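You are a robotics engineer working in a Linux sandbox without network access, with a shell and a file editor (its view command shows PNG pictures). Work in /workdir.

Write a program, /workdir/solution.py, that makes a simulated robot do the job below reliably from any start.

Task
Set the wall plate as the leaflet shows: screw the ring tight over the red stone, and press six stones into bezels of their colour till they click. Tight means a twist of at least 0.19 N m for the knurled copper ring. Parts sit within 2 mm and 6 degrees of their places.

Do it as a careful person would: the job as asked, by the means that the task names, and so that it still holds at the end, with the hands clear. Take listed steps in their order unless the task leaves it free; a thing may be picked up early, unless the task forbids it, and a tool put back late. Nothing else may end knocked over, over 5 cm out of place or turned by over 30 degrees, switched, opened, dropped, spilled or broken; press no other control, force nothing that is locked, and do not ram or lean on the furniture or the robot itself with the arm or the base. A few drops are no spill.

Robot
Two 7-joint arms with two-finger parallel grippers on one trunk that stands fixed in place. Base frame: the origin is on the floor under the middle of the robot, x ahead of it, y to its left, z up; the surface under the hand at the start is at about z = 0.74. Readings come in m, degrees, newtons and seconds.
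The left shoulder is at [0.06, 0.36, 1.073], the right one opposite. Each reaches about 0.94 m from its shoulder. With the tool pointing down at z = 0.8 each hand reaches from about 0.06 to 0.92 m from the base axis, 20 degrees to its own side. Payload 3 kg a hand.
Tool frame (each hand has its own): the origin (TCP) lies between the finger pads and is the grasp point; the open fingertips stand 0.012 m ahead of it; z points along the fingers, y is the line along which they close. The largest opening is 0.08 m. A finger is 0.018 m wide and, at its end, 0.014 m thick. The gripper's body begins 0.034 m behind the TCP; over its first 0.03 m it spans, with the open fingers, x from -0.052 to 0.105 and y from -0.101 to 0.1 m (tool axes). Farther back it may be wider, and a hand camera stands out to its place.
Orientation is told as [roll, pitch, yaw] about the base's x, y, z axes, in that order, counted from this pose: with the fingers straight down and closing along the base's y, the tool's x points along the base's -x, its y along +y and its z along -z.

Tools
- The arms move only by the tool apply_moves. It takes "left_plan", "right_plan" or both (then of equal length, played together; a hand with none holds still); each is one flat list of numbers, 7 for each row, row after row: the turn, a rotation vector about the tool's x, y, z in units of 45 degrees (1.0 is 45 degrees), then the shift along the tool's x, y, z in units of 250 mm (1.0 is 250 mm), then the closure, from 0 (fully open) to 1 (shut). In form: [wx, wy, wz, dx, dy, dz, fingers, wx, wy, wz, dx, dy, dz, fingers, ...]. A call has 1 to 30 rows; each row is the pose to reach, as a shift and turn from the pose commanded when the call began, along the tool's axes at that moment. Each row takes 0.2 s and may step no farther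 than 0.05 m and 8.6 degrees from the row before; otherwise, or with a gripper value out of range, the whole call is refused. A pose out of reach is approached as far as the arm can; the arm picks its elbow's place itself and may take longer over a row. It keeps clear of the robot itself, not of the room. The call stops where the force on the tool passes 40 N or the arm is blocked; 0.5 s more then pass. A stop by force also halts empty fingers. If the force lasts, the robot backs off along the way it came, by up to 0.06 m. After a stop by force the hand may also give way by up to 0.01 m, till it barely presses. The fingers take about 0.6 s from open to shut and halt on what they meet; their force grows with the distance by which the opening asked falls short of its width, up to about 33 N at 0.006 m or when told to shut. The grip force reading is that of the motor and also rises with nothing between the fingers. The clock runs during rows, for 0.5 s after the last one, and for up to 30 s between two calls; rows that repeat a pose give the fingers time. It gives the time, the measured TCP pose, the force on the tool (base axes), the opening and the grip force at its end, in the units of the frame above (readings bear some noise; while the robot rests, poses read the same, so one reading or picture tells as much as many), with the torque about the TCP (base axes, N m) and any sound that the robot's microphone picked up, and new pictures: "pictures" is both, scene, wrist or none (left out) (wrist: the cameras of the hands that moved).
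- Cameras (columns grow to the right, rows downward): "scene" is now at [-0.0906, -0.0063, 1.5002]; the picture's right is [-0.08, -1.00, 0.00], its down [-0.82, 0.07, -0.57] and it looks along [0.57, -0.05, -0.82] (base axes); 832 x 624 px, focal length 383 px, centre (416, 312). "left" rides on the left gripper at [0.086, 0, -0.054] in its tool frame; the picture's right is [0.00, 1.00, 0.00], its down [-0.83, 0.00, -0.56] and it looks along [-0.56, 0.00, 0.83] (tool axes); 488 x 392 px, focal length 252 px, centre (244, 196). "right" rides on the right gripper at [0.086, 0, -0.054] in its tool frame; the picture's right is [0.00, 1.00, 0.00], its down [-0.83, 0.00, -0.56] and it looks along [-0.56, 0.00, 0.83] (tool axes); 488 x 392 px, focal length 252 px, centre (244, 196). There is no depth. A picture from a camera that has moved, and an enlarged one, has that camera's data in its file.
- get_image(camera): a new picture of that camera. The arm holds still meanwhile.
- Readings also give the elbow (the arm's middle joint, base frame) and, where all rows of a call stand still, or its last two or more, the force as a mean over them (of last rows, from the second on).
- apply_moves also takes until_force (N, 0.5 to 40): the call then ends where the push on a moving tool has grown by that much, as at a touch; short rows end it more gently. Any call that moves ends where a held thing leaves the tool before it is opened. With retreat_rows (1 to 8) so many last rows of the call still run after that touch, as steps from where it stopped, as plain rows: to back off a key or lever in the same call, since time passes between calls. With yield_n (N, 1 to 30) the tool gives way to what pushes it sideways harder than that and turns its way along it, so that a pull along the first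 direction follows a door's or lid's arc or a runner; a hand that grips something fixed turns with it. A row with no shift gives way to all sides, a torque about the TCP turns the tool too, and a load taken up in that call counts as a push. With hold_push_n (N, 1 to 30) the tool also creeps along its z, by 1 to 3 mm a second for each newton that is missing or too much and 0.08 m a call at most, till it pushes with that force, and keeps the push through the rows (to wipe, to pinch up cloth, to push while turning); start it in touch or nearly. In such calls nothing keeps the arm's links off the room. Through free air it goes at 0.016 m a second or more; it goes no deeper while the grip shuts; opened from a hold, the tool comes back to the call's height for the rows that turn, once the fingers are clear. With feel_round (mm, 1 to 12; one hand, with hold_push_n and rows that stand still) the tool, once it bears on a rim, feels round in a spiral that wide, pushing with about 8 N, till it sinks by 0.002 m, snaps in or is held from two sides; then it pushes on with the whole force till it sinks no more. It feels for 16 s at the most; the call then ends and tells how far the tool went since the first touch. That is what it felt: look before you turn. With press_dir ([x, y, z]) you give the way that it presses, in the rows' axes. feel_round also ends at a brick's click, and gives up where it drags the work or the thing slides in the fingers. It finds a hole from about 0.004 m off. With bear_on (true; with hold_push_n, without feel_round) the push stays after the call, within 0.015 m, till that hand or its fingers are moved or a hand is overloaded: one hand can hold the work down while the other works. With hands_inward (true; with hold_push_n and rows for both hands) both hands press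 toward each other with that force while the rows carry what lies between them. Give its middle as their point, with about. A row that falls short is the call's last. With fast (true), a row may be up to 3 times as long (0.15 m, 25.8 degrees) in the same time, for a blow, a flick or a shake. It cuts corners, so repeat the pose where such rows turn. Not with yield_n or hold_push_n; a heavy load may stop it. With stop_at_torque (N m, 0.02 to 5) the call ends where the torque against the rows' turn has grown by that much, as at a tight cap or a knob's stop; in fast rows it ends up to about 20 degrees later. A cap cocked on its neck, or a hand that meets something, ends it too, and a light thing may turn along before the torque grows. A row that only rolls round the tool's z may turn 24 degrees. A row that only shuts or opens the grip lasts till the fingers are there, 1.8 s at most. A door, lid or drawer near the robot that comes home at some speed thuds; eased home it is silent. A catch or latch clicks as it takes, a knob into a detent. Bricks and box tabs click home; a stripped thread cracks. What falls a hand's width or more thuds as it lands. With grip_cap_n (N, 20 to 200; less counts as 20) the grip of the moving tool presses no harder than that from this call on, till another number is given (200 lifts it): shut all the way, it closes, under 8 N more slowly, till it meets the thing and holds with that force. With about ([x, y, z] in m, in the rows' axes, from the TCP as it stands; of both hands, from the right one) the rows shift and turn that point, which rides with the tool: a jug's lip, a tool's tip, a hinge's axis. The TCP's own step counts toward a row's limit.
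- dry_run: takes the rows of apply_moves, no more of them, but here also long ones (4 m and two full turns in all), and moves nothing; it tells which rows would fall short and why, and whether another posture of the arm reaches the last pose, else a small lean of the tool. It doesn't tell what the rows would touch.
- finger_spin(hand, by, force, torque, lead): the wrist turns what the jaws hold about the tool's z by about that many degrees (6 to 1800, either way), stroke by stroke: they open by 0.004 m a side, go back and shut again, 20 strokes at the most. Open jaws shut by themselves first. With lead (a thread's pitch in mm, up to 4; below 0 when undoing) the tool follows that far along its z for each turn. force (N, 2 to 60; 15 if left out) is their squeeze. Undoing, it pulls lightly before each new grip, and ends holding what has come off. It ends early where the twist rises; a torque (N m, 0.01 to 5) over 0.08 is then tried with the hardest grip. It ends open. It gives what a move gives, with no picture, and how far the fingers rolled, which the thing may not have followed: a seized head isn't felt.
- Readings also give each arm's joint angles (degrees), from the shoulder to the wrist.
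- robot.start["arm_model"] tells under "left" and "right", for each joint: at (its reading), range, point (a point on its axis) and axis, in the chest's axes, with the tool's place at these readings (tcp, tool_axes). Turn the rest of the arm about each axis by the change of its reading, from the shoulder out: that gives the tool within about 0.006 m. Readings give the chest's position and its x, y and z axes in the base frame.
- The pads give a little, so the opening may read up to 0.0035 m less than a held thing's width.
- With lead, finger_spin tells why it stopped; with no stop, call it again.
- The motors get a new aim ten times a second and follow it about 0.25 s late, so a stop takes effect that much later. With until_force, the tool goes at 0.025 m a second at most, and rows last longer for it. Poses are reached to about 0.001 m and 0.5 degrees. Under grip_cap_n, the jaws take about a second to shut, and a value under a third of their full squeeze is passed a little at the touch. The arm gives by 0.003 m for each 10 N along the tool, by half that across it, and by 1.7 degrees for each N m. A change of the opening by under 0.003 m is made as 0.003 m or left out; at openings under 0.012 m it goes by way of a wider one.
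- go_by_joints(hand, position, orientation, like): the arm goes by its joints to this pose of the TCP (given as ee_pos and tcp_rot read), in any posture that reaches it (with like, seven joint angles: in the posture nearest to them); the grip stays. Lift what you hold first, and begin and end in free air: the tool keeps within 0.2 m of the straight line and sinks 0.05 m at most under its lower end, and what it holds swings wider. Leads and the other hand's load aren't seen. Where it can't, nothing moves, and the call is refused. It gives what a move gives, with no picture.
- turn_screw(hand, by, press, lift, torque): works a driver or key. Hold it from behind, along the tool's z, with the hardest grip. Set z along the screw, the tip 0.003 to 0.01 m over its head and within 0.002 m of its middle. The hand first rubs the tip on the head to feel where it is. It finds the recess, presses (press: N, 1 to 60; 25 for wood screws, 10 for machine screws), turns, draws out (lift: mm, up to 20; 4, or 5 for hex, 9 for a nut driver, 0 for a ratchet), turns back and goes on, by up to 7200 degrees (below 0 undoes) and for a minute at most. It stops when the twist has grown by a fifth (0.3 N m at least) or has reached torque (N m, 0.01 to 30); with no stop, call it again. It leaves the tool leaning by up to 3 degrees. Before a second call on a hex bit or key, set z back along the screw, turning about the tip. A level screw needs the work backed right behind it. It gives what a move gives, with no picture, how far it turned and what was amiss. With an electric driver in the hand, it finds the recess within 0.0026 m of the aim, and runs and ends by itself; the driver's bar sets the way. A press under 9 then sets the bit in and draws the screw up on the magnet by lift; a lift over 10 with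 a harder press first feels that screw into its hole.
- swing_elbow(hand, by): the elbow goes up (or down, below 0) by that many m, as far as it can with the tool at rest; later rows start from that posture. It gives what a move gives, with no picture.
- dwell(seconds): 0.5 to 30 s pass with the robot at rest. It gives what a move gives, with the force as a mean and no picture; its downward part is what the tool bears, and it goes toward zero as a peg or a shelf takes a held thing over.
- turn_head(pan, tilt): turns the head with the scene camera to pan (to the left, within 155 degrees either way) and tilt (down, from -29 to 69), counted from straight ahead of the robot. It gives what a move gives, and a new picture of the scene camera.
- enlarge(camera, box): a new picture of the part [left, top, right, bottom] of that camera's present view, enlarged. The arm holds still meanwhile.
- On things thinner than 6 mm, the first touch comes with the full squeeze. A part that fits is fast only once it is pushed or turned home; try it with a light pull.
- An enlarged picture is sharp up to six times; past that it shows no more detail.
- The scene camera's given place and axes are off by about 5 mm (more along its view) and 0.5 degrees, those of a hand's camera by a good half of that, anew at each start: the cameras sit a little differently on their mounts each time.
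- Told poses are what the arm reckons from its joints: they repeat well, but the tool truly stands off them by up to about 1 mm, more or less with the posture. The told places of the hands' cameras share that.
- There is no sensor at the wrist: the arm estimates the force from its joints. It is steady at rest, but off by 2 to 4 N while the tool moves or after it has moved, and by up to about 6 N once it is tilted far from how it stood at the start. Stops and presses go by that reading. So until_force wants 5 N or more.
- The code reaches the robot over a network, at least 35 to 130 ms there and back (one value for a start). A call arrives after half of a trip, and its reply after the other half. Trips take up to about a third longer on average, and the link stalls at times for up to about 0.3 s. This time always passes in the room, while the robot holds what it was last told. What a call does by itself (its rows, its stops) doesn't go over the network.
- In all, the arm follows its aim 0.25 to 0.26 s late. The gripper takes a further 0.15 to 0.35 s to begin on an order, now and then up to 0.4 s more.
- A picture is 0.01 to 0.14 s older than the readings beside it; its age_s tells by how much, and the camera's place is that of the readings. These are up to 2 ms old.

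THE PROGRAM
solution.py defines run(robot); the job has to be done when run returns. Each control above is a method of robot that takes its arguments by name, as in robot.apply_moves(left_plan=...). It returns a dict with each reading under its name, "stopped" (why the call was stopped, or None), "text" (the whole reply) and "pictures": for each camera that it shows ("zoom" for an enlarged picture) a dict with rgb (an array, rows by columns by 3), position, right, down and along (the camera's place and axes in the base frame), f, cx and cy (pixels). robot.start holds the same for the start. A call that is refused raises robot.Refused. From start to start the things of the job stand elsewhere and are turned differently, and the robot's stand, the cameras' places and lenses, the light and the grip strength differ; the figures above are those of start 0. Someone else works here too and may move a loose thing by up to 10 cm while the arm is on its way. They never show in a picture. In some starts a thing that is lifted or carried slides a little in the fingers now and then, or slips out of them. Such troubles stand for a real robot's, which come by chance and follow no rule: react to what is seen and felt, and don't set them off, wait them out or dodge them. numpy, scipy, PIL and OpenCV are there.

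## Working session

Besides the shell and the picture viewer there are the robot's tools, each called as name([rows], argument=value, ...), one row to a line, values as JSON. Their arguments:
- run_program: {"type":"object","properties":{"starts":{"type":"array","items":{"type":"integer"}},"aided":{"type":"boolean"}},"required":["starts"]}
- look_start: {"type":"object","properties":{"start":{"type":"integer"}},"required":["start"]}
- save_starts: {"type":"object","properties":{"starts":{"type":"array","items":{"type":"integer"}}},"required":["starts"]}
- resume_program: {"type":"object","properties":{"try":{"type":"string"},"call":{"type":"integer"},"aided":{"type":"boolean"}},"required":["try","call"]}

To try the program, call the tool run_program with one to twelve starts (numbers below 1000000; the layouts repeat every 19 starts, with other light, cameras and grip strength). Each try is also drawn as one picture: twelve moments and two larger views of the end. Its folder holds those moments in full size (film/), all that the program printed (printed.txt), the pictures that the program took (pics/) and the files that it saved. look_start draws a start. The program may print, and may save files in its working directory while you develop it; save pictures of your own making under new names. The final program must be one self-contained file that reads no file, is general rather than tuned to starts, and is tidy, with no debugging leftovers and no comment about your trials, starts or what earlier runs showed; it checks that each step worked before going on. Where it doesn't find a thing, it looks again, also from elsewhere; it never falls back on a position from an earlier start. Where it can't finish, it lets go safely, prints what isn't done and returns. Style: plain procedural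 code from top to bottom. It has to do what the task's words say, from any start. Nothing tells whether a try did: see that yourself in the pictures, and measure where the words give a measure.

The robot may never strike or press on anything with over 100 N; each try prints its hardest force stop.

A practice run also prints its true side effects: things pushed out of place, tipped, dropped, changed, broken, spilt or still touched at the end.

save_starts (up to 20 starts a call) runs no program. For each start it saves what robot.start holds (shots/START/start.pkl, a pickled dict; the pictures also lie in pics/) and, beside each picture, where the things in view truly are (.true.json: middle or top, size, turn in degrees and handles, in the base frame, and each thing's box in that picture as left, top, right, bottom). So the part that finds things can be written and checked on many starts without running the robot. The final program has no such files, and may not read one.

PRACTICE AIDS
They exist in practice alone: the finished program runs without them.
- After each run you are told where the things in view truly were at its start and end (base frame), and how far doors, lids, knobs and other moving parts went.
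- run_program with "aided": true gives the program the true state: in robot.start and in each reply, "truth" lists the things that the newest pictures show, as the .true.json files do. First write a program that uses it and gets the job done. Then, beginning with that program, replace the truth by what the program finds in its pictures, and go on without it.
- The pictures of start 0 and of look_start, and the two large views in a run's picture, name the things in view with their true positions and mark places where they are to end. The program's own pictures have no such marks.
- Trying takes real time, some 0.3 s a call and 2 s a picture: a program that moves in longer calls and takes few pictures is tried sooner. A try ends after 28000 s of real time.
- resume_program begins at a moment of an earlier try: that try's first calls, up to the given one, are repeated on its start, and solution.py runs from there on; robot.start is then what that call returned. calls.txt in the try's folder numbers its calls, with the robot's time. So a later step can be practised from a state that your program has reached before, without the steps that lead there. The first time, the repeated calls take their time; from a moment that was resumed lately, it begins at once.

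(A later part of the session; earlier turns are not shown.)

```bash
cd /workdir; for k in 1 2 3; do echo "=== $k"; grep -v "  \. t=" runs/012_start$k/log.txt | grep -v "\] plate\|survey" | cut -c1-170 | awk 'NR<=400' | grep -v "^\[[0-9]*\] in hand\|hover\|eased" ; done | head -150; grep -n "passed\|40 N\|blocked" runs/012_start*/log.txt | cut -c1-300
```

```text
=== 1
[9] find plate [ 5.54556056e-01 -7.62814302e-02 -8.69810193e+01]
[18] calibrate [-2.26 -0.48 -5.64] [0.   0.02 0.22] [0.5533, -0.0785, -87.2138] [5, 6, 5, 6] [0.07 0.23 0.42]
[24] table 0.7398586959523404
[28] sight red [ 0.4239 -0.0817  0.7399] rough [ 0.47 -0.42] 0.86 TRUE [0.424, -0.082, 0.752] d=[0.1, -0.3, 12.1] yaw 101.0 tilt 0
[35] lifted [ 0.36 -0.   22.09] [-0.     -0.     -0.1667]
[40] lowered [ 0.6   0.03 -0.  ] foot 6.9
[47] sight ring [ 0.3781 -0.1767  0.7399] rough [ 0.51 -0.04] 0.69 TRUE [0.378, -0.177, 0.746] d=[-0.1, -0.3, 6.1] yaw 98.0 tilt 0
[54] lifted [ 0.74  0.   18.35] [0.     0.     0.0556]
[59] lowered [ 0.42  0.33 -0.  ] foot 10.7
[65] stroke 0 0.0413 TRUE [0.553, -0.079, 0.756] d=[-0.3, -0.4, 16.1] yaw 168.0 tilt 0 TRUE [0.553, -0.079, 0.748] d=[-0.3, -0.4, 8.1] yaw -87.0 tilt 0
[72] stroke 160 0.0413 TRUE [0.553, -0.079, 0.756] d=[-0.5, 0.2, 16.1] yaw 9.0 tilt 0 TRUE [0.553, -0.079, 0.748] d=[-0.5, 0.2, 8.1] yaw -87.0 tilt 0
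[79] stroke 319 0.0413 TRUE [0.553, -0.079, 0.756] d=[-0.4, -0.3, 16.1] yaw -151.0 tilt 0 TRUE [0.553, -0.079, 0.748] d=[-0.4, -0.3, 8.1] yaw -87.0 tilt 0
[86] stroke 479 0.0406 TRUE [0.553, -0.079, 0.755] d=[-0.4, -0.1, 15.1] yaw 49.0 tilt 0 TRUE [0.553, -0.079, 0.748] d=[-0.4, -0.1, 8.1] yaw -87.0 tilt 0
[93] stroke 639 0.0409 TRUE [0.553, -0.079, 0.755] d=[-0.5, -0.0, 15.1] yaw -110.0 tilt 0 TRUE [0.553, -0.079, 0.748] d=[-0.5, -0.0, 8.1] yaw -87.0 tilt 0
[103] stroke 798 0.0413 TRUE [0.553, -0.079, 0.754] d=[-1.0, -0.1, 14.1] yaw 94.0 tilt 0 TRUE [0.553, -0.079, 0.748] d=[-1.0, -0.1, 8.1] yaw -87.0 tilt 0
[113] stroke 957 0.0409 TRUE [0.554, -0.079, 0.754] d=[-0.1, 0.1, 14.1] yaw -60.0 tilt 0 TRUE [0.554, -0.079, 0.748] d=[-0.1, 0.1, 8.1] yaw -87.0 tilt 0
[118] tighten 1110 [0.3] loose 0.09 0.7643
[119] tighten 1112 [0.3 0.4] loose 0.09 0.7641
[120] tighten 1114 [0.3  0.4  0.26] loose 0.09 0.7639
[124] tight 1114 TRUE [0.554, -0.079, 0.753] d=[-0.1, 0.1, 13.1] yaw 150.0 tilt 0 TRUE [0.554, -0.079, 0.748] d=[-0.1, 0.1, 8.1] yaw -87.0 tilt 0
[128] sight teal [0.3968 0.1139 0.7399] rough [ 0.45 -0.06] 0.96 TRUE [0.397, 0.114, 0.749] d=[0.2, 0.1, 9.1] yaw 7.0 tilt 0
[135] lifted [ 1.08 -0.   18.97] [-0.0001  0.0001  0.    ]
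[140] lowered [-0.09 -0.42 -0.  ] foot 8.1
[141] pressed snap 6.9
[148] sight teal [0.4832 0.1166 0.7399] rough [ 0.6 -0.2] 0.93 TRUE [0.483, 0.117, 0.749] d=[-0.2, 0.4, 9.1] yaw 152.0 tilt 0
[155] lifted [-0.58 -0.   17.76] [-0.      0.     -0.0417]
[160] lowered [ 0.66  0.17 -0.  ] foot 8.0
[161] pressed snap 6.9
[168] sight blue [ 0.4013 -0.0351  0.7399] rough [ 0.29 -0.22] 0.97 TRUE [0.401, -0.035, 0.749] d=[-0.3, 0.1, 9.1] yaw -157.0 tilt 0
[175] lifted [-0.33 -0.   19.81] [-1.00e-04 -0.00e+00 -1.25e-01]
[180] lowered [ 0.68 -0.03 -0.  ] foot 7.7
[181] pressed snap 6.6
[188] sight blue [0.5551 0.042  0.7399] rough [0.22 0.22] 0.99 TRUE [0.555, 0.042, 0.749] d=[-0.1, -0.0, 9.1] yaw 33.0 tilt 0
[195] lifted [ 0.11 -0.   18.28] [-0.      0.0001 -0.0278]
[200] lowered [ 0.11 -0.43 -0.  ] foot 8.0
[201] pressed snap 6.5
[208] sight green [0.4201 0.0406 0.7399] rough [0.88 0.38] 0.94 TRUE [0.42, 0.041, 0.749] d=[-0.1, 0.4, 9.1] yaw -139.0 tilt 0
[210] AGAIN the green part has moved
[216] sight green [ 0.4433 -0.0129  0.7399] rough [1.02 0.2 ] 0.99 TRUE [0.443, -0.013, 0.749] d=[-0.3, -0.1, 9.1] yaw -136.0 tilt 0
[223] lifted [-0.55 -0.   18.54] [-0.0001 -0.0001  0.0694]
[228] lowered [ 0.46  0.11 -0.  ] foot 8.0
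[229] pressed snap 5.9
[236] sight green [ 0.6119 -0.2412  0.7399] rough [1.09 0.02] 1.0 TRUE [0.611, -0.241, 0.749] d=[-0.9, 0.2, 9.1] yaw 99.0 tilt 0
[243] lifted [-0.76 -0.   18.34] [-0.0001 -0.     -0.0278]
[248] lowered [ 0.41  0.25 -0.  ] foot 7.8
[249] pressed snap 6.0
=== 2
[9] find plate [ 4.43399334e-01 -1.17717429e-03  8.77851502e+01]
[18] calibrate [0.07 1.97 4.54] [ 0.19  0.48 -0.33] [0.4461, 0.0008, 88.4238] [5, 6, 5, 6] [0.11 0.3  1.77]
[24] table 0.7401566343846918
[28] sight red [0.3545 0.1591 0.7402] rough [ 0.25 -0.14] 0.86 TRUE [0.355, 0.159, 0.752] d=[0.5, -0.1, 11.8] yaw 134.0 tilt 0
[35] lifted [-0.18  0.   21.98] [-0.      0.0001 -0.0417]
[40] lowered [ 0.88  0.04 -0.  ] foot 7.1
[47] sight ring [ 0.3153 -0.0969  0.7402] rough [ 0.12 -0.08] 0.76 TRUE [0.316, -0.097, 0.746] d=[0.7, -0.1, 5.8] yaw -7.0 tilt 0
[54] lifted [ 0.09  0.   17.51] [ 0. -0.  0.]
[59] lowered [ 0.27  0.04 -0.  ] foot 10.3
[65] stroke 0 0.0409 TRUE [0.446, 0.001, 0.756] d=[-0.2, -0.2, 15.8] yaw 43.0 tilt 0 TRUE [0.446, 0.001, 0.748] d=[-0.2, -0.2, 7.8] yaw -92.0 tilt 0
[72] stroke 159 0.041 TRUE [0.446, 0.001, 0.756] d=[0.3, -0.6, 15.8] yaw -115.0 tilt 0 TRUE [0.446, 0.001, 0.748] d=[0.3, -0.6, 7.8] yaw -92.0 tilt 0
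[79] stroke 319 0.0412 TRUE [0.446, 0.001, 0.756] d=[-0.4, -0.2, 15.8] yaw 85.0 tilt 0 TRUE [0.446, 0.001, 0.748] d=[-0.4, -0.2, 7.8] yaw -92.0 tilt 0
[86] stroke 480 0.0409 TRUE [0.446, 0.001, 0.755] d=[0.2, -1.1, 14.8] yaw -75.0 tilt 0 TRUE [0.446, 0.001, 0.748] d=[0.2, -1.1, 7.8] yaw -92.0 tilt 0
[93] stroke 640 0.0405 TRUE [0.446, 0.001, 0.755] d=[-0.2, -0.1, 14.8] yaw 124.0 tilt 0 TRUE [0.446, 0.001, 0.748] d=[-0.2, -0.1, 7.8] yaw -92.0 tilt 0
[103] stroke 800 0.041 TRUE [0.447, 0.001, 0.754] d=[0.8, -0.2, 13.8] yaw -36.0 tilt 0 TRUE [0.447, 0.001, 0.748] d=[0.8, -0.2, 7.8] yaw -92.0 tilt 0
[113] stroke 959 0.0412 TRUE [0.447, 0.001, 0.754] d=[0.5, -0.5, 13.8] yaw 165.0 tilt 0 TRUE [0.447, 0.001, 0.748] d=[0.5, -0.5, 7.8] yaw -92.0 tilt 0
[118] tighten 1090 [0.21] loose 0.06 0.7657
[119] tighten 1092 [0.21 0.11] loose 0.06 0.7657
[120] tighten 1094 [0.21 0.11 0.4 ] loose 0.06 0.7657
[121] tighten 1096 [0.21 0.11 0.4  0.29] loose 0.06 0.7656
[125] tight 1096 TRUE [0.447, 0.001, 0.753] d=[0.5, -0.5, 12.8] yaw 29.0 tilt 0 TRUE [0.447, 0.001, 0.748] d=[0.5, -0.5, 7.8] yaw -92.0 tilt 0
[129] sight teal [0.2747 0.1396 0.7402] rough [ 0.51 -0.08] 0.99 TRUE [0.275, 0.14, 0.749] d=[0.3, 0.4, 8.8] yaw 30.0 tilt 0
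[136] lifted [-0.75 -0.   17.32] [-0.0001 -0.     -0.0556]
[141] lowered [ 0.02  0.05 -0.  ] foot 7.9
[143] pressed  6.9
[155] sight teal [0.2809 0.0368 0.7402] rough [ 0.84 -0.27] 1.0 TRUE [0.281, 0.037, 0.749] d=[0.1, 0.2, 8.8] yaw -176.0 tilt 0
[162] lifted [-0.12 -0.   18.95] [-0.0001  0.     -0.0139]
[167] lowered [ 0.76 -0.2  -0.  ] foot 8.1
[168] pressed snap 6.9
[175] sight blue [ 0.3684 -0.1236  0.7402] rough [ 0.14 -0.3 ] 0.97 TRUE [0.369, -0.123, 0.749] d=[0.6, 0.6, 8.8] yaw 26.0 tilt 0
[182] lifted [-0.29  0.   18.81] [-1.000e-04 -2.000e-04  1.389e-01]
[187] lowered [-0.5  -0.73 -0.  ] foot 10.3
[189] pressed snap 6.8
[196] sight blue [ 0.5366 -0.1766  0.7402] rough [ 0.28 -0.27] 0.99 TRUE [0.537, -0.176, 0.749] d=[0.4, 0.6, 8.8] yaw -114.0 tilt 0
[203] lifted [ 0.85 -0.   19.69] [-0.     -0.      0.0139]
[208] lowered [-0.13 -0.93 -0.  ] foot 7.9
[209] pressed snap 6.6
[216] sight green [0.326  0.0847 0.7402] rough [0.78 0.06] 0.94 TRUE [0.326, 0.085, 0.749] d=[0.0, 0.3, 8.8] yaw 143.0 tilt 0
[223] lifted [ 0.42  0.   18.07] [-0.      0.     -0.0278]
[228] lowered [-0.11 -0.19 -0.  ] foot 8.1
[229] pressed snap 6.3
[236] sight green [ 0.368  -0.176   0.7402] rough [ 1.06 -0.47] 0.99 TRUE [0.368, -0.176, 0.749] d=[-0.0, 0.0, 8.8] yaw -45.0 tilt 0
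[243] lifted [ 0.11  0.   19.02] [-1.00e-04  1.00e-04 -1.25e-01]
[248] lowered [-0.63 -0.52 -0.  ] foot 8.4
[249] pressed snap 7.0
=== 3
[9] find plate [ 4.84177577e-01 -2.16822673e-02  2.70073442e+02]
[18] calibrate [0.24 0.02 4.66] [-0.11  0.14 -0.22] [0.4853, -0.0207, 270.3497] [4, 6, 5, 6] [0.13 0.32 0.58]
[24] table 0.7398741005994267
[28] sight red [0.3627 0.1214 0.7399] rough [0.59 0.48] 0.88 TRUE [0.362, 0.122, 0.752] d=[-0.7, 0.6, 12.1] yaw 83.0 tilt 0
[35] lifted [ 0.44 -0.   22.9 ] [-0.  0.  0.]
[40] lowered [ 0.24 -0.22 -0.  ] foot 7.3
[47] sight ring [ 0.3199 -0.111   0.7399] rough [ 0.47 -0.03] 0.71 TRUE [0.32, -0.11, 0.746] d=[0.1, 1.0, 6.1] yaw 75.0 tilt 0
[54] lifted [-0.45 -0.   18.72] [-0.  0.  0.]
[59] lowered [-0.1  -0.16 -0.  ] foot 10.3
[65] stroke 0 0.0407 TRUE [0.485, -0.02, 0.756] d=[0.2, 1.3, 16.1] yaw 95.0 tilt 0 TRUE [0.485, -0.02, 0.748] d=[0.2, 1.3, 8.1] yaw -90.0 tilt 0
[72] stroke 160 0.0409 TRUE [0.485, -0.02, 0.756] d=[-0.0, 0.7, 16.1] yaw -65.0 tilt 0 TRUE [0.485, -0.02, 0.748] d=[-0.0, 0.7, 8.1] yaw -90.0 tilt 0
[79] stroke 320 0.0409 TRUE [0.485, -0.02, 0.756] d=[0.1, 2.3, 16.1] yaw 135.0 tilt 0 TRUE [0.485, -0.02, 0.748] d=[0.1, 2.3, 8.1] yaw -90.0 tilt 0
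[86] stroke 480 0.0407 TRUE [0.485, -0.02, 0.755] d=[0.8, 1.1, 15.1] yaw -25.0 tilt 0 TRUE [0.485, -0.02, 0.748] d=[0.8, 1.1, 8.1] yaw -90.0 tilt 0
[93] stroke 639 0.0405 TRUE [0.485, -0.02, 0.755] d=[0.4, 1.1, 15.1] yaw 175.0 tilt 0 TRUE [0.485, -0.02, 0.748] d=[0.4, 1.1, 8.1] yaw -90.0 tilt 0
[103] stroke 799 0.0407 TRUE [0.484, -0.02, 0.754] d=[-0.1, 0.3, 14.1] yaw 16.0 tilt 0 TRUE [0.484, -0.02, 0.748] d=[-0.1, 0.3, 8.1] yaw -90.0 tilt 0
[113] stroke 959 0.0412 TRUE [0.484, -0.02, 0.754] d=[-0.2, 1.6, 14.1] yaw -143.0 tilt 0 TRUE [0.484, -0.02, 0.748] d=[-0.2, 1.6, 8.1] yaw -90.0 tilt 0
[118] tighten 1097 [0.38] loose 0.13 0.7669
[119] tighten 1100 [0.38 0.25] loose 0.13 0.7663
[120] tighten 1102 [0.38 0.25 0.02] loose 0.13 0.7659
[121] tighten 1104 [ 0.38  0.25  0.02 -0.04] loose 0.13 0.7656
[123] tighten 1108 [0.4] loose 0.12 0.7652
[124] tighten 1110 [0.4  0.43] loose 0.12 0.7651
[125] tighten 1112 [0.4  0.43 0.46] loose 0.12 0.765
[129] tight 1112 TRUE [0.484, -0.02, 0.753] d=[-0.2, 1.6, 13.1] yaw 74.0 tilt 0 TRUE [0.484, -0.02, 0.748] d=[-0.2, 1.6, 8.1] yaw -90.0 tilt 0
[133] sight teal [0.34   0.0739 0.7399] rough [0.53 0.37] 0.89 TRUE [0.339, 0.075, 0.749] d=[-1.0, 1.1, 9.1] yaw -38.0 tilt 0
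[140] lifted [ 0.4  -0.   19.19] [-0.0001 -0.     -0.0556]
[145] lowered [ 0.14 -0.36 -0.  ] foot 8.2
[146] pressed snap 6.8
[153] sight teal [ 0.5596 -0.1317  0.7399] rough [0.91 0.42] 1.0 TRUE [0.559, -0.131, 0.749] d=[-0.6, 0.7, 9.1] yaw 1.0 tilt 0
[160] lifted [-0.29  0.   17.42] [-0.      0.     -0.0139]
[165] lowered [-0.25  0.29 -0.  ] foot 8.0
[167] pressed  6.8
[179] sight blue [ 0.2838 -0.0508  0.7399] rough [0.07 0.09] 1.0 TRUE [0.283, -0.05, 0.749] d=[-0.8, 0.8, 9.1] yaw 93.0 tilt 0
[186] lifted [-0.05 -0.   18.28] [-0.0001 -0.     -0.0694]
[191] lowered [ 0.35  0.15 -0.  ] foot 8.0
[192] pressed snap 6.7
[199] sight blue [ 0.5323 -0.1784  0.7399] rough [0.36 0.05] 1.0 TRUE [0.532, -0.178, 0.749] d=[-0.3, 0.4, 9.1] yaw -70.0 tilt 0
[206] lifted [ 0.29 -0.   18.05] [-1.000e-04  0.000e+00 -1.667e-01]
[211] lowered [ 0.34 -0.36 -0.  ] foot 8.4
[212] pressed snap 6.9
[219] sight green [0.3798 0.0465 0.7399] rough [0.84 0.36] 1.0 TRUE [0.38, 0.047, 0.749] d=[0.2, 0.5, 9.1] yaw 1.0 tilt 0
[226] lifted [ 0.47 -0.   18.74] [-0.0001 -0.0001 -0.0556]
[231] lowered [-0.58 -0.05 -0.  ] foot 8.2
[232] pressed snap 6.7
[239] sight green [ 0.4108 -0.1289  0.7399] rough [1.05 0.12] 0.99 TRUE [0.411, -0.128, 0.749] d=[0.2, 0.9, 9.1] yaw -13.0 tilt 0
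[246] lifted [ 0.25 -0.   18.86] [-0.0001 -0.     -0.0694]
[251] lowered [ 0.02  0.18 -0.  ] foot 7.9
[252] pressed snap 6.7
runs/012_start1/log.txt:248:[229]   . t=276.3 r n=5 p=[0.5977, -0.0504, 0.7643] r=[0.0, 0.0, -0.1] F=[-1.1, -0.4, 1.9] Tz=0.05 o=0.0188 g=21.2 {'hold_push_n': 24} {'heard': 'snap', 'stops so far': '1, the hardest at 40 N'} stopped in row 5 (right hand): the force on the tool passed its limit at 40
runs/012_start1/log.txt:250:[230]   . t=277.6 r n=2 p=[0.5977, -0.0504, 0.7643] r=[0.0, 0.0, -0.1] F=[-0.6, -0.1, 1.2] Tz=0.05 o=0.0281 g=0.0  {'stops so far': '1, the hardest at 40 N'} 
runs/012_start1/log.txt:251:[231]   . t=278.6 r n=2 p=[0.5985, -0.0502, 0.8042] r=[0.0, 0.0, -0.1] F=[-0.2, 1.4, -0.9] Tz=-0.07 o=0.0281 g=0.1  {'stops so far': '1, the hardest at 40 N'} 
runs/012_start1/log.txt:252:[233]   . t=279.8 r n=3 p=[0.5981, -0.0502, 0.8396] r=[0.0, 0.0, -0.1] F=[-0.6, 1.0, -1.5] Tz=-0.02 o=0.0399 g=0.1  {'stops so far': '1, the hardest at 40 N'} 
runs/012_start1/log.txt:253:[234]   . t=281.7 r n=6 p=[0.6349, -0.2435, 0.8405] r=[0.0, 0.0, -0.1] F=[0.2, 0.2, 0.0] Tz=0.02 o=0.0399 g=0.0  {'stops so far': '1, the hardest at 40 N'} 
runs/012_start1/log.txt:255:[237]   . t=284.2 r n=9 p=[0.6118, -0.241, 0.788] r=[-0.1, 0.2, 60.1] F=[0.4, 0.7, 0.5] Tz=0.05 o=0.032 g=0.1  {'stops so far': '1, the hardest at 40 N'} 
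runs/012_start1/log.txt:257:[239]   . t=286.2 r n=7 p=[0.6109, -0.2415, 0.759] r=[0.0, 0.2, 60.0] F=[0.3, 0.1, 0.4] Tz=0.2 o=0.032 g=0.0 {'until_force': 8} {'stops so far': '1, the hardest at 40 N'} 
runs/012_start1/log.txt:258:[240]   . t=287.5 r n=2 p=[0.611, -0.2415, 0.758] r=[0.0, 0.2, 60.0] F=[0.3, 0.1, 0.7] Tz=0.17 o=0.0191 g=21.8  {'stops so far': '1, the hardest at 40 N'} 
runs/012_start1/log.txt:260:[242]   . t=288.8 r n=3 p=[0.6109, -0.2411, 0.8001] r=[0.0, 0.2, 60.0] F=[-0.1, 0.6, -0.6] Tz=0.1 o=0.0191 g=22.4  {'stops so far': '1, the hardest at 40 N'} 
runs/012_start1/log.txt:263:[244]   . t=291.2 r n=9 p=[0.5091, -0.1071, 0.8001] r=[0.0, 0.2, 0.2] F=[0.1, -0.5, -0.8] Tz=0.08 o=0.0191 g=22.3  {'stops so far': '1, the hardest at 40 N'} 
runs/012_start1/log.txt:265:[246]   . t=293.1 r n=4 p=[0.5087, -0.1071, 0.7745] r=[0.0, 0.2, 0.2] F=[0.2, 0.3, 0.8] Tz=0.12 o=0.0191 g=22.4 {'until_force': 10} {'stops so far': '1, the hardest at 40 N'} 
runs/012_start1/log.txt:267:[248]   . t=295.5 r n=9 p=[0.5095, -0.1067, 0.766] r=[0.0, 0.2, 0.2] F=[-2.6, -0.4, 5.3] Tz=0.14 o=0.0191 g=21.5 {'until_force': 6} {'stops so far': '1, the hardest at 40 N'} 
runs/012_start1/log.txt:270:[249]   . t=297.0 r n=5 p=[0.5092, -0.1065, 0.7642] r=[0.0, -0.1, 0.0] F=[-8.8, -4.7, 24.1] Tz=0.27 o=0.0191 g=21.8 {'hold_push_n': 24} {'heard': 'snap', 'stops so far': '1, the hardest at 40 N'} 
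runs/012_start1/log.txt:272:[250]   . t=298.8 r n=2 p=[0.5091, -0.1066, 0.7642] r=[0.0, 0.0, 0.1] F=[-0.6, 0.8, -0.1] Tz=0.1 o=0.0281 g=0.1  {'stops so far': '1, the hardest at 40 N'} 
runs/012_start1/log.txt:273:[251]   . t=299.7 r n=2 p=[0.5093, -0.1064, 0.7938] r=[0.0, 0.0, 0.1] F=[-0.6, 1.0, -0.8] Tz=-0.05 o=0.0281 g=0.0  {'stops so far': '1, the hardest at 40 N'} 
runs/012_start1/log.txt:274:[253]   . t=301.3 r n=5 p=[0.5096, -0.1065, 0.9009] r=[0.0, -0.1, 0.1] F=[-0.3, 0.4, -1.3] Tz=-0.11 o=0.0281 g=0.1  {'stops so far': '1, the hardest at 40 N'} 
runs/012_start1/log.txt:275:[254]   . t=302.5 r n=3 p=[0.4799, -0.1056, 0.9807] r=[0.0, 0.0, -0.4] F=[-0.7, 0.4, 0.1] Tz=-0.01 o=0.0281 g=0.0  {'stops so far': '1, the hardest at 40 N'} 
runs/012_start1/log.txt:276:[255]   . t=305.4 r n=12 p=[0.3184, -0.5581, 1.0525] r=[0.0, 0.1, -0.4] F=[-0.1, 0.9, -0.5] Tz=-0.01 o=0.0281 g=0.1  {'stops so far': '1, the hardest at 40 N'} 
runs/012_start2/log.txt:155:[142]   . t=200.3 r n=5 p=[0.4478, 0.0539, 0.7645] r=[0.1, 0.0, -55.2] F=[0.8, 0.9, 1.3] Tz=0.1 o=0.0182 g=32.3 {'hold_push_n': 24} {'stops so far': '1, the hardest at 40 N'} stopped in row 3 (right hand): the force on the tool passed its limit at 40
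runs/012_start2/log.txt:156:[143]   . t=201.9 r n=5 p=[0.4478, 0.054, 0.7644] r=[0.1, 0.0, -55.2] F=[-6.5, -5.9, 28.9] Tz=0.1 o=0.0182 g=32.1 {'hold_push_n': 30} {'stops so far': '1, the hardest at 40 N'} 
runs/012_start2/log.txt:158:[144]   . t=204.2 r n=2 p=[0.4479, 0.0541, 0.7653] r=[0.1, 0.0, -55.2] F=[0.8, 0.3, 1.1] Tz=0.01 o=0.0274 g=0.0  {'stops so far': '1, the hardest at 40 N'} 
runs/012_start2/log.txt:159:[145]   . t=205.2 r n=2 p=[0.4483, 0.0541, 0.7934] r=[0.1, 0.1, -55.2] F=[1.1, 1.2, -1.1] Tz=-0.05 o=0.0274 g=0.1  {'stops so far': '1, the hardest at 40 N'} 
runs/012_start2/log.txt:160:[147]   . t=206.3 r n=2 p=[0.4482, 0.0527, 0.7932] r=[0.1, 0.1, -55.2] F=[1.5, 1.8, -0.7] Tz=0.16 o=0.0 g=23.1  {'stops so far': '1, the hardest at 40 N'} 
runs/012_start2/log.txt:161:[148]   . t=208.8 r n=11 p=[0.4492, 0.0528, 0.7793] r=[0.1, 0.0, -55.2] F=[0.2, 0.9, 1.8] Tz=-0.01 o=0.0 g=23.0 {'until_force': 6} {'stops so far': '1, the hardest at 40 N'} stopped in row 10 (right hand): the force on the tool changed by as much as
runs/012_start2/log.txt:162:[149]   . t=210.4 r n=5 p=[0.4493, 0.053, 0.778] r=[0.3, 0.1, -55.3] F=[-6.8, -6.0, 30.9] Tz=0.08 o=0.0 g=22.9 {'hold_push_n': 30} {'heard': 'snap', 'stops so far': '1, the hardest at 40 N'} 
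runs/012_start2/log.txt:163:[150]   . t=211.4 r n=2 p=[0.4486, 0.0529, 0.8062] r=[0.1, 0.1, -55.2] F=[1.9, -0.3, -0.7] Tz=-0.1 o=0.0 g=23.6  {'stops so far': '1, the hardest at 40 N'} 
runs/012_start2/log.txt:164:[152]   . t=212.7 r n=3 p=[0.4484, 0.0524, 0.8406] r=[0.1, 0.1, -55.2] F=[1.2, 0.5, -2.1] Tz=-0.02 o=0.0401 g=0.0  {'stops so far': '1, the hardest at 40 N'} 
runs/012_start2/log.txt:165:[153]   . t=215.1 r n=9 p=[0.3095, 0.0427, 0.8402] r=[0.0, -0.1, -0.1] F=[1.4, 1.6, 0.0] Tz=0.19 o=0.0401 g=0.0  {'stops so far': '1, the hardest at 40 N'} 
runs/012_start2/log.txt:167:[156]   . t=216.5 r n=3 p=[0.2811, 0.0376, 0.7878] r=[-0.1, -0.1, -0.2] F=[0.9, 0.7, 0.0] Tz=0.03 o=0.0319 g=0.0  {'stops so far': '1, the hardest at 40 N'} 
runs/012_start2/log.txt:169:[158]   . t=218.6 r n=7 p=[0.2812, 0.0378, 0.7588] r=[-0.1, -0.1, -0.2] F=[-1.1, -0.1, 1.8] Tz=0.05 o=0.0319 g=0.0 {'until_force': 8} {'stops so far': '1, the hardest at 40 N'} 
runs/012_start2/log.txt:170:[159]   . t=220.0 r n=2 p=[0.2812, 0.0379, 0.7589] r=[-0.1, -0.1, -0.2] F=[-1.0, -0.1, 2.0] Tz=0.06 o=0.0184 g=31.7  {'stops so far': '1, the hardest at 40 N'} 
runs/012_start2/log.txt:172:[161]   . t=221.3 r n=3 p=[0.2809, 0.0373, 0.7997] r=[-0.1, -0.1, -0.2] F=[0.4, 0.2, -1.3] Tz=-0.02 o=0.0184 g=32.1  {'stops so far': '1, the hardest at 40 N'} 
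runs/012_start2/log.txt:175:[163]   . t=223.9 r n=9 p=[0.4453, -0.0513, 0.8007] r=[0.1, -0.2, -55.0] F=[-0.5, 1.3, 0.2] Tz=0.2 o=0.0184 g=32.4  {'stops so far': '1, the hardest at 40 N'} 
runs/012_start2/log.txt:177:[165]   . t=225.8 r n=4 p=[0.4445, -0.0506, 0.775] r=[0.1, -0.2, -55.0] F=[-0.5, 0.3, 1.3] Tz=0.09 o=0.0184 g=32.2 {'until_force': 10} {'stops so far': '1, the hardest at 40 N'} 
runs/012_start2/log.txt:179:[167]   . t=228.1 r n=9 p=[0.4454, -0.0505, 0.7672] r=[0.1, -0.2, -55.0] F=[0.9, 0.2, 1.0] Tz=0.15 o=0.0184 g=31.9 {'until_force': 6} {'stops so far': '1, the hardest at 40 N'} stopped in row 8 (right hand): the force on the tool changed by as much as 
runs/012_start2/log.txt:182:[168]   . t=229.7 r n=5 p=[0.4454, -0.0504, 0.766] r=[0.1, -0.2, -55.0] F=[-4.2, -4.0, 23.3] Tz=0.0 o=0.0184 g=32.2 {'hold_push_n': 24} {'heard': 'snap', 'stops so far': '1, the hardest at 40 N'} 
runs/012_start2/log.txt:184:[169]   . t=232.0 r n=2 p=[0.4453, -0.0505, 0.7661] r=[0.0, -0.2, -55.0] F=[0.8, 0.2, 1.1] Tz=0.01 o=0.0276 g=0.1  {'stops so far': '1, the hardest at 40 N'} 
runs/012_start2/log.txt:185:[170]   . t=232.9 r n=2 p=[0.4453, -0.0508, 0.7976] r=[0.1, -0.2, -55.0] F=[0.5, -0.2, -1.0] Tz=-0.07 o=0.0276 g=0.0  {'stops so far': '1, the hardest at 40 N'} 
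runs/012_start2/log.txt:186:[172]   . t=234.2 r n=3 p=[0.4453, -0.0512, 0.8399] r=[0.1, -0.2, -55.0] F=[1.1, 0.3, 0.0] Tz=-0.02 o=0.0405 g=0.1  {'stops so far': '1, the hardest at 40 N'} 
runs/012_start2/log.txt:187:[173]   . t=236.6 r n=9 p=[0.3968, -0.1157, 0.8409] r=[0.1, 0.0, 0.2] F=[0.9, 2.5, 0.1] Tz=0.0 o=0.0405 g=0.0  {'stops so far': '1, the hardest at 40 N'} 
runs/012_start2/log.txt:189:[176]   . t=239.5 r n=10 p=[0.3688, -0.1229, 0.7882] r=[0.1, 0.2, -70.3] F=[1.3, 0.1, 0.7] Tz=0.05 o=0.0325 g=0.0  {'stops so far': '1, the hardest at 40 N'} 
runs/012_start2/log.txt:191:[178]   . t=241.6 r n=7 p=[0.3689, -0.1232, 0.7585] r=[0.1, 0.2, -70.2] F=[0.4, 0.4, 2.1] Tz=0.13 o=0.0325 g=0.0 {'until_force': 8} {'stops so far': '1, the hardest at 40 N'} 
runs/012_start2/log.txt:192:[179]   . t=243.0 r n=2 p=[0.3688, -0.1231, 0.7585] r=[0.0, 0.2, -70.2] F=[0.3, 0.3, 2.3] Tz=0.12 o=0.0188 g=32.2  {'stops so far': '1, the hardest at 40 N'} 
runs/012_start2/log.txt:194:[181]   . t=244.4 r n=3 p=[0.3688, -0.1226, 0.8004] r=[0.0, 0.2, -70.2] F=[-0.1, 1.1, -2.1] Tz=-0.02 o=0.0188 g=32.4  {'stops so far': '1, the hardest at 40 N'} 
runs/012_start2/log.txt:197:[183]   . t=247.2 r n=10 p=[0.4029, 0.0286, 0.7998] r=[0.0, 0.1, -0.2] F=[-1.2, -0.7, 0.5] Tz=-0.04 o=0.0188 g=31.8  {'stops so far': '1, the hardest at 40 N'} 
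runs/012_start2/log.txt:199:[185]   . t=249.1 r n=4 p=[0.4033, 0.0296, 0.7751] r=[0.0, 0.0, -0.2] F=[0.8, 1.6, 1.9] Tz=0.25 o=0.0188 g=31.8 {'until_force': 10} {'stops so far': '1, the hardest at 40 N'} 
runs/012_start2/log.txt:201:[187]   . t=251.1 r n=9 p=[0.4031, 0.0289, 0.7693] r=[0.0, 0.0, -0.2] F=[0.9, 1.2, 1.6] Tz=0.15 o=0.0188 g=32.0 {'until_force': 6} {'stops so far': '1, the hardest at 40 N'} stopped in row 6 (right hand): the force on the tool changed by as much as 
runs/012_start2/log.txt:203:[188]   . t=252.7 r n=5 p=[0.4027, 0.0289, 0.7669] r=[0.0, 0.0, -0.2] F=[-1.3, -0.5, 7.0] Tz=0.18 o=0.0188 g=31.9 {'hold_push_n': 8} {'stops so far': '1, the hardest at 40 N'} 
runs/012_start2/log.txt:205:[189]   . t=254.3 r n=5 p=[0.4024, 0.0288, 0.7658] r=[0.1, 0.0, -0.3] F=[-7.9, -6.0, 25.1] Tz=0.14 o=0.0188 g=32.0 {'hold_push_n': 24} {'heard': 'snap', 'stops so far': '1, the hardest at 40 N'} 
runs/012_start2/log.txt:207:[190]   . t=256.5 r n=2 p=[0.4023, 0.0287, 0.7658] r=[0.2, 0.0, -0.3] F=[0.3, 1.1, 1.5] Tz=0.17 o=0.0279 g=0.1  {'stops so far': '1, the hardest at 40 N'} 
runs/012_start2/log.txt:208:[191]   . t=257.5 r n=2 p=[0.4028, 0.0284, 0.7971] r=[0.2, 0.0, -0.3] F=[0.9, 1.1, -0.8] Tz=0.04 o=0.0279 g=0.0  {'stops so far': '1, the hardest at 40 N'} 
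runs/012_start2/log.txt:209:[193]   . t=258.8 r n=3 p=[0.4024, 0.0293, 0.8401] r=[-0.3, 0.0, -0.3] F=[0.2, 0.8, -1.1] Tz=-0.15 o=0.0399 g=0.1  {'stops so far': '1, the hardest at 40 N'} 
runs/012_start2/log.txt:210:[194]   . t=260.9 r n=7 p=[0.5627, -0.1665, 0.8413] r=[-0.3, 0.0, -0.2] F=[-0.3, 0.9, 0.5] Tz=0.02 o=0.0399 g=0.0  {'stops so far': '1, the hardest at 40 N'} 
runs/012_start2/log.txt:212:[197]   . t=262.6 r n=3 p=[0.537, -0.1752, 0.7896] r=[-0.3, 0.2, 10.4] F=[-0.6, 0.0, 0.6] Tz=0.1 o=0.0319 g=0.2  {'stops so far': '1, the hardest at 40 N'} 
runs/012_start2/log.txt:214:[199]   . t=264.7 r n=7 p=[0.5378, -0.1752, 0.7596] r=[-0.3, 0.2, 10.3] F=[-0.3, 0.6, 0.6] Tz=0.08 o=0.0319 g=0.2 {'until_force': 8} {'stops so far': '1, the hardest at 40 N'} 
runs/012_start2/log.txt:215:[200]   . t=266.1 r n=2 p=[0.5377, -0.1752, 0.7595] r=[-0.3, 0.2, 10.3] F=[-0.4, 0.8, 0.5] Tz=0.08 o=0.0184 g=32.1  {'stops so far': '1, the hardest at 40 N'} 
runs/012_start2/log.txt:217:[202]   . t=267.4 r n=3 p=[0.5376, -0.1749, 0.8013] r=[-0.3, 0.2, 10.4] F=[1.1, 0.9, -1.3] Tz=0.01 o=0.0184 g=32.2  {'stops so far': '1, the hardest at 40 N'} 
runs/012_start2/log.txt:220:[204]   . t=269.5 r n=7 p=[0.4918, -0.025, 0.8006] r=[-0.2, 0.0, 0.3] F=[1.2, -0.3, -0.8] Tz=0.09 o=0.0184 g=31.8  {'stops so far': '1, the hardest at 40 N'} 
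runs/012_start2/log.txt:222:[206]   . t=271.4 r n=4 p=[0.4922, -0.025, 0.7766] r=[-0.2, -0.1, 0.3] F=[0.3, 1.7, 1.7] Tz=0.11 o=0.0184 g=31.7 {'until_force': 10} {'stops so far': '1, the hardest at 40 N'} 
runs/012_start2/log.txt:224:[208]   . t=273.9 r n=9 p=[0.4922, -0.0258, 0.7677] r=[-0.2, 0.0, 0.2] F=[-0.5, 0.3, 5.0] Tz=0.13 o=0.0184 g=32.3 {'until_force': 6} {'stops so far': '1, the hardest at 40 N'} 
runs/012_start2/log.txt:227:[209]   . t=275.5 r n=5 p=[0.4923, -0.026, 0.7664] r=[-0.1, 0.0, 0.3] F=[-7.4, -4.3, 25.5] Tz=0.34 o=0.0184 g=32.2 {'hold_push_n': 24} {'heard': 'snap', 'stops so far': '1, the hardest at 40 N'} 
runs/012_start2/log.txt:229:[210]   . t=277.6 r n=2 p=[0.4922, -0.0261, 0.7664] r=[-0.1, 0.0, 0.3] F=[0.4, 1.1, 0.2] Tz=0.33 o=0.0276 g=0.1  {'stops so far': '1, the hardest at 40 N'} 
runs/012_start2/log.txt:230:[211]   . t=278.5 r n=2 p=[0.4919, -0.0261, 0.7966] r=[-0.1, 0.0, 0.3] F=[-0.4, 1.3, -0.6] Tz=-0.06 o=0.0276 g=0.1  {'stops so far': '1, the hardest at 40 N'} 
runs/012_start2/log.txt:231:[213]   . t=279.8 r n=3 p=[0.4921, -0.0262, 0.8401] r=[-0.1, 0.0, 0.3] F=[-0.5, 0.4, -1.7] Tz=0.01 o=0.0405 g=0.1  {'stops so far': '1, the hardest at 40 N'} 
runs/012_start2/log.txt:232:[214]   . t=281.6 r n=5 p=[0.3547, 0.0907, 0.8391] r=[-0.1, -0.2, -0.1] F=[-0.3, -0.1, 0.3] Tz=-0.06 o=0.0405 g=0.1  {'stops so far': '1, the hardest at 40 N'} 
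runs/012_start2/log.txt:234:[217]   . t=283.0 r n=3 p=[0.3267, 0.0852, 0.7869] r=[-0.3, -0.1, 10.0] F=[1.4, 0.6, 0.7] Tz=0.21 o=0.0325 g=0.0  {'stops so far': '1, the hardest at 40 N'} 
runs/012_start2/log.txt:236:[219]   . t=285.1 r n=7 p=[0.3268, 0.0851, 0.7583] r=[-0.2, -0.1, 9.9] F=[0.6, 1.1, 1.8] Tz=0.15 o=0.0325 g=0.1 {'until_force': 8} {'stops so far': '1, the hardest at 40 N'} 
runs/012_start2/log.txt:237:[220]   . t=286.6 r n=2 p=[0.3268, 0.085, 0.7581] r=[-0.2, -0.1, 9.9] F=[0.6, 1.2, 1.8] Tz=0.15 o=0.0186 g=31.7  {'stops so far': '1, the hardest at 40 N'} 
runs/012_start2/log.txt:239:[222]   . t=288.0 r n=3 p=[0.3266, 0.086, 0.7993] r=[-0.3, -0.1, 9.9] F=[-0.3, 0.6, -0.5] Tz=0.05 o=0.0186 g=32.0  {'stops so far': '1, the hardest at 40 N'} 
runs/012_start2/log.txt:242:[224]   . t=289.9 r n=6 p=[0.4021, -0.0234, 0.7997] r=[-0.1, -0.1, -0.2] F=[0.6, 0.0, 0.3] Tz=0.1 o=0.0186 g=31.7  {'stops so far': '1, the hardest at 40 N'} 
runs/012_start2/log.txt:244:[226]   . t=291.9 r n=4 p=[0.4016, -0.0229, 0.7742] r=[-0.1, -0.1, -0.2] F=[1.9, 0.5, 0.4] Tz=0.14 o=0.0186 g=31.9 {'until_force': 10} {'stops so far': '1, the hardest at 40 N'} 
runs/012_start2/log.txt:246:[228]   . t=294.3 r n=9 p=[0.4017, -0.0234, 0.7663] r=[-0.1, -0.1, -0.2] F=[0.8, 0.1, 1.6] Tz=0.1 o=0.0186 g=32.1 {'until_force': 6} {'stops so far': '1, the hardest at 40 N'} stopped in row 9 (right hand): the force on the tool changed by as much as 
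runs/012_start2/log.txt:249:[229]   . t=295.9 r n=5 p=[0.4016, -0.0231, 0.7645] r=[0.0, -0.2, -0.2] F=[-2.8, -5.5, 20.4] Tz=0.1 o=0.0186 g=31.6 {'hold_push_n': 24} {'heard': 'snap', 'stops so far': '1, the hardest at 40 N'} 
runs/012_start2/log.txt:251:[230]   . t=297.7 r n=2 p=[0.4016, -0.0232, 0.7644] r=[0.0, -0.2, -0.2] F=[0.7, -0.2, 1.5] Tz=0.06 o=0.0276 g=0.1  {'stops so far': '1, the hardest at 40 N'} 
runs/012_start2/log.txt:252:[231]   . t=298.7 r n=2 p=[0.4016, -0.0237, 0.7965] r=[0.0, -0.2, -0.2] F=[1.0, 1.4, -0.1] Tz=-0.13 o=0.0276 g=0.0  {'stops so far': '1, the hardest at 40 N'} 
runs/012_start2/log.txt:253:[233]   . t=300.0 r n=3 p=[0.4018, -0.0236, 0.8402] r=[0.0, -0.2, -0.2] F=[0.4, 1.3, -1.9] Tz=-0.01 o=0.0395 g=0.2  {'stops so far': '1, the hardest at 40 N'} 
runs/012_start2/log.txt:254:[234]   . t=301.6 r n=5 p=[0.3963, -0.1682, 0.8403] r=[0.0, -0.2, -0.2] F=[1.4, 1.3, 0.2] Tz=0.19 o=0.0395 g=0.0  {'stops so far': '1, the hardest at 40 N'} 
runs/012_start2/log.txt:256:[237]   . t=303.1 r n=3 p=[0.3689, -0.1752, 0.7884] r=[-0.2, -0.1, -10.1] F=[-0.3, 1.1, 0.4] Tz=0.1 o=0.0315 g=0.1  {'stops so far': '1, the hardest at 40 N'} 
runs/012_start2/log.txt:258:[239]   . t=305.2 r n=7 p=[0.3688, -0.1758, 0.7591] r=[-0.2, -0.1, -10.1] F=[0.3, 0.7, 2.4] Tz=0.11 o=0.0315 g=0.1 {'until_force': 8} {'stops so far': '1, the hardest at 40 N'} 
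runs/012_start2/log.txt:259:[240]   . t=306.6 r n=2 p=[0.3687, -0.1757, 0.7592] r=[-0.2, -0.1, -10.1] F=[0.3, 0.7, 2.5] Tz=0.1 o=0.0184 g=31.7  {'stops so far': '1, the hardest at 40 N'} 
runs/012_start2/log.txt:261:[242]   . t=307.9 r n=3 p=[0.3686, -0.1754, 0.8006] r=[-0.2, -0.1, -10.1] F=[0.8, -0.6, -2.1] Tz=-0.09 o=0.0184 g=31.8  {'stops so far': '1, the hardest at 40 N'} 
runs/012_start2/log.txt:264:[244]   . t=310.4 r n=9 p=[0.4929, 0.0264, 0.7995] r=[-0.1, 0.1, 0.0] F=[0.6, 0.0, 0.0] Tz=-0.05 o=0.0184 g=32.5  {'stops so far': '1, the hardest at 40 N'} 
runs/012_start2/log.txt:266:[246]   . t=312.4 r n=4 p=[0.4937, 0.0264, 0.7753] r=[-0.1, 0.1, 0.0] F=[0.5, 0.1, 0.4] Tz=0.12 o=0.0184 g=32.2 {'until_force': 10} {'stops so far': '1, the hardest at 40 N'} 
runs/012_start2/log.txt:268:[248]   . t=314.6 r n=9 p=[0.4932, 0.0256, 0.7676] r=[-0.1, 0.1, 0.0] F=[0.0, 0.2, 0.5] Tz=0.03 o=0.0184 g=32.0 {'until_force': 6} {'stops so far': '1, the hardest at 40 N'} stopped in row 8 (right hand): the force on the tool changed by as much as 
runs/012_start2/log.txt:271:[249]   . t=316.2 r n=5 p=[0.4931, 0.0258, 0.7662] r=[-0.1, 0.0, -0.1] F=[-7.5, -6.4, 24.2] Tz=0.13 o=0.0184 g=31.8 {'hold_push_n': 24} {'heard': 'snap', 'stops so far': '1, the hardest at 40 N'} 
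runs/012_start2/log.txt:273:[250]   . t=318.0 r n=2 p=[0.4931, 0.0257, 0.7662] r=[-0.1, 0.0, -0.1] F=[0.2, 0.1, 0.6] Tz=0.14 o=0.0276 g=0.1  {'stops so far': '1, the hardest at 40 N'} 
runs/012_start2/log.txt:274:[251]   . t=319.0 r n=2 p=[0.493, 0.0258, 0.7964] r=[-0.1, 0.0, -0.1] F=[0.9, 0.0, -0.4] Tz=0.03 o=0.0276 g=0.0  {'stops so far': '1, the hardest at 40 N'} 
runs/012_start2/log.txt:275:[253]   . t=320.7 r n=5 p=[0.4936, 0.025, 0.8998] r=[-0.1, 0.0, -0.1] F=[1.9, 0.4, -0.2] Tz=0.03 o=0.0276 g=0.0  {'stops so far': '1, the hardest at 40 N'} 
runs/012_start2/log.txt:276:[254]   . t=321.9 r n=3 p=[0.4809, 0.0256, 0.98] r=[-0.1, 0.0, -0.1] F=[1.7, 0.5, -0.8] Tz=0.13 o=0.0276 g=0.0  {'stops so far': '1, the hardest at 40 N'} 
runs/012_start2/log.txt:277:[255]   . t=325.5 r n=15 p=[0.3203, -0.5602, 1.0495] r=[0.0, 0.0, -0.1] F=[1.5, 1.4, -0.3] Tz=-0.16 o=0.0276 g=0.2  {'stops so far': '1, the hardest at 40 N'} 
```

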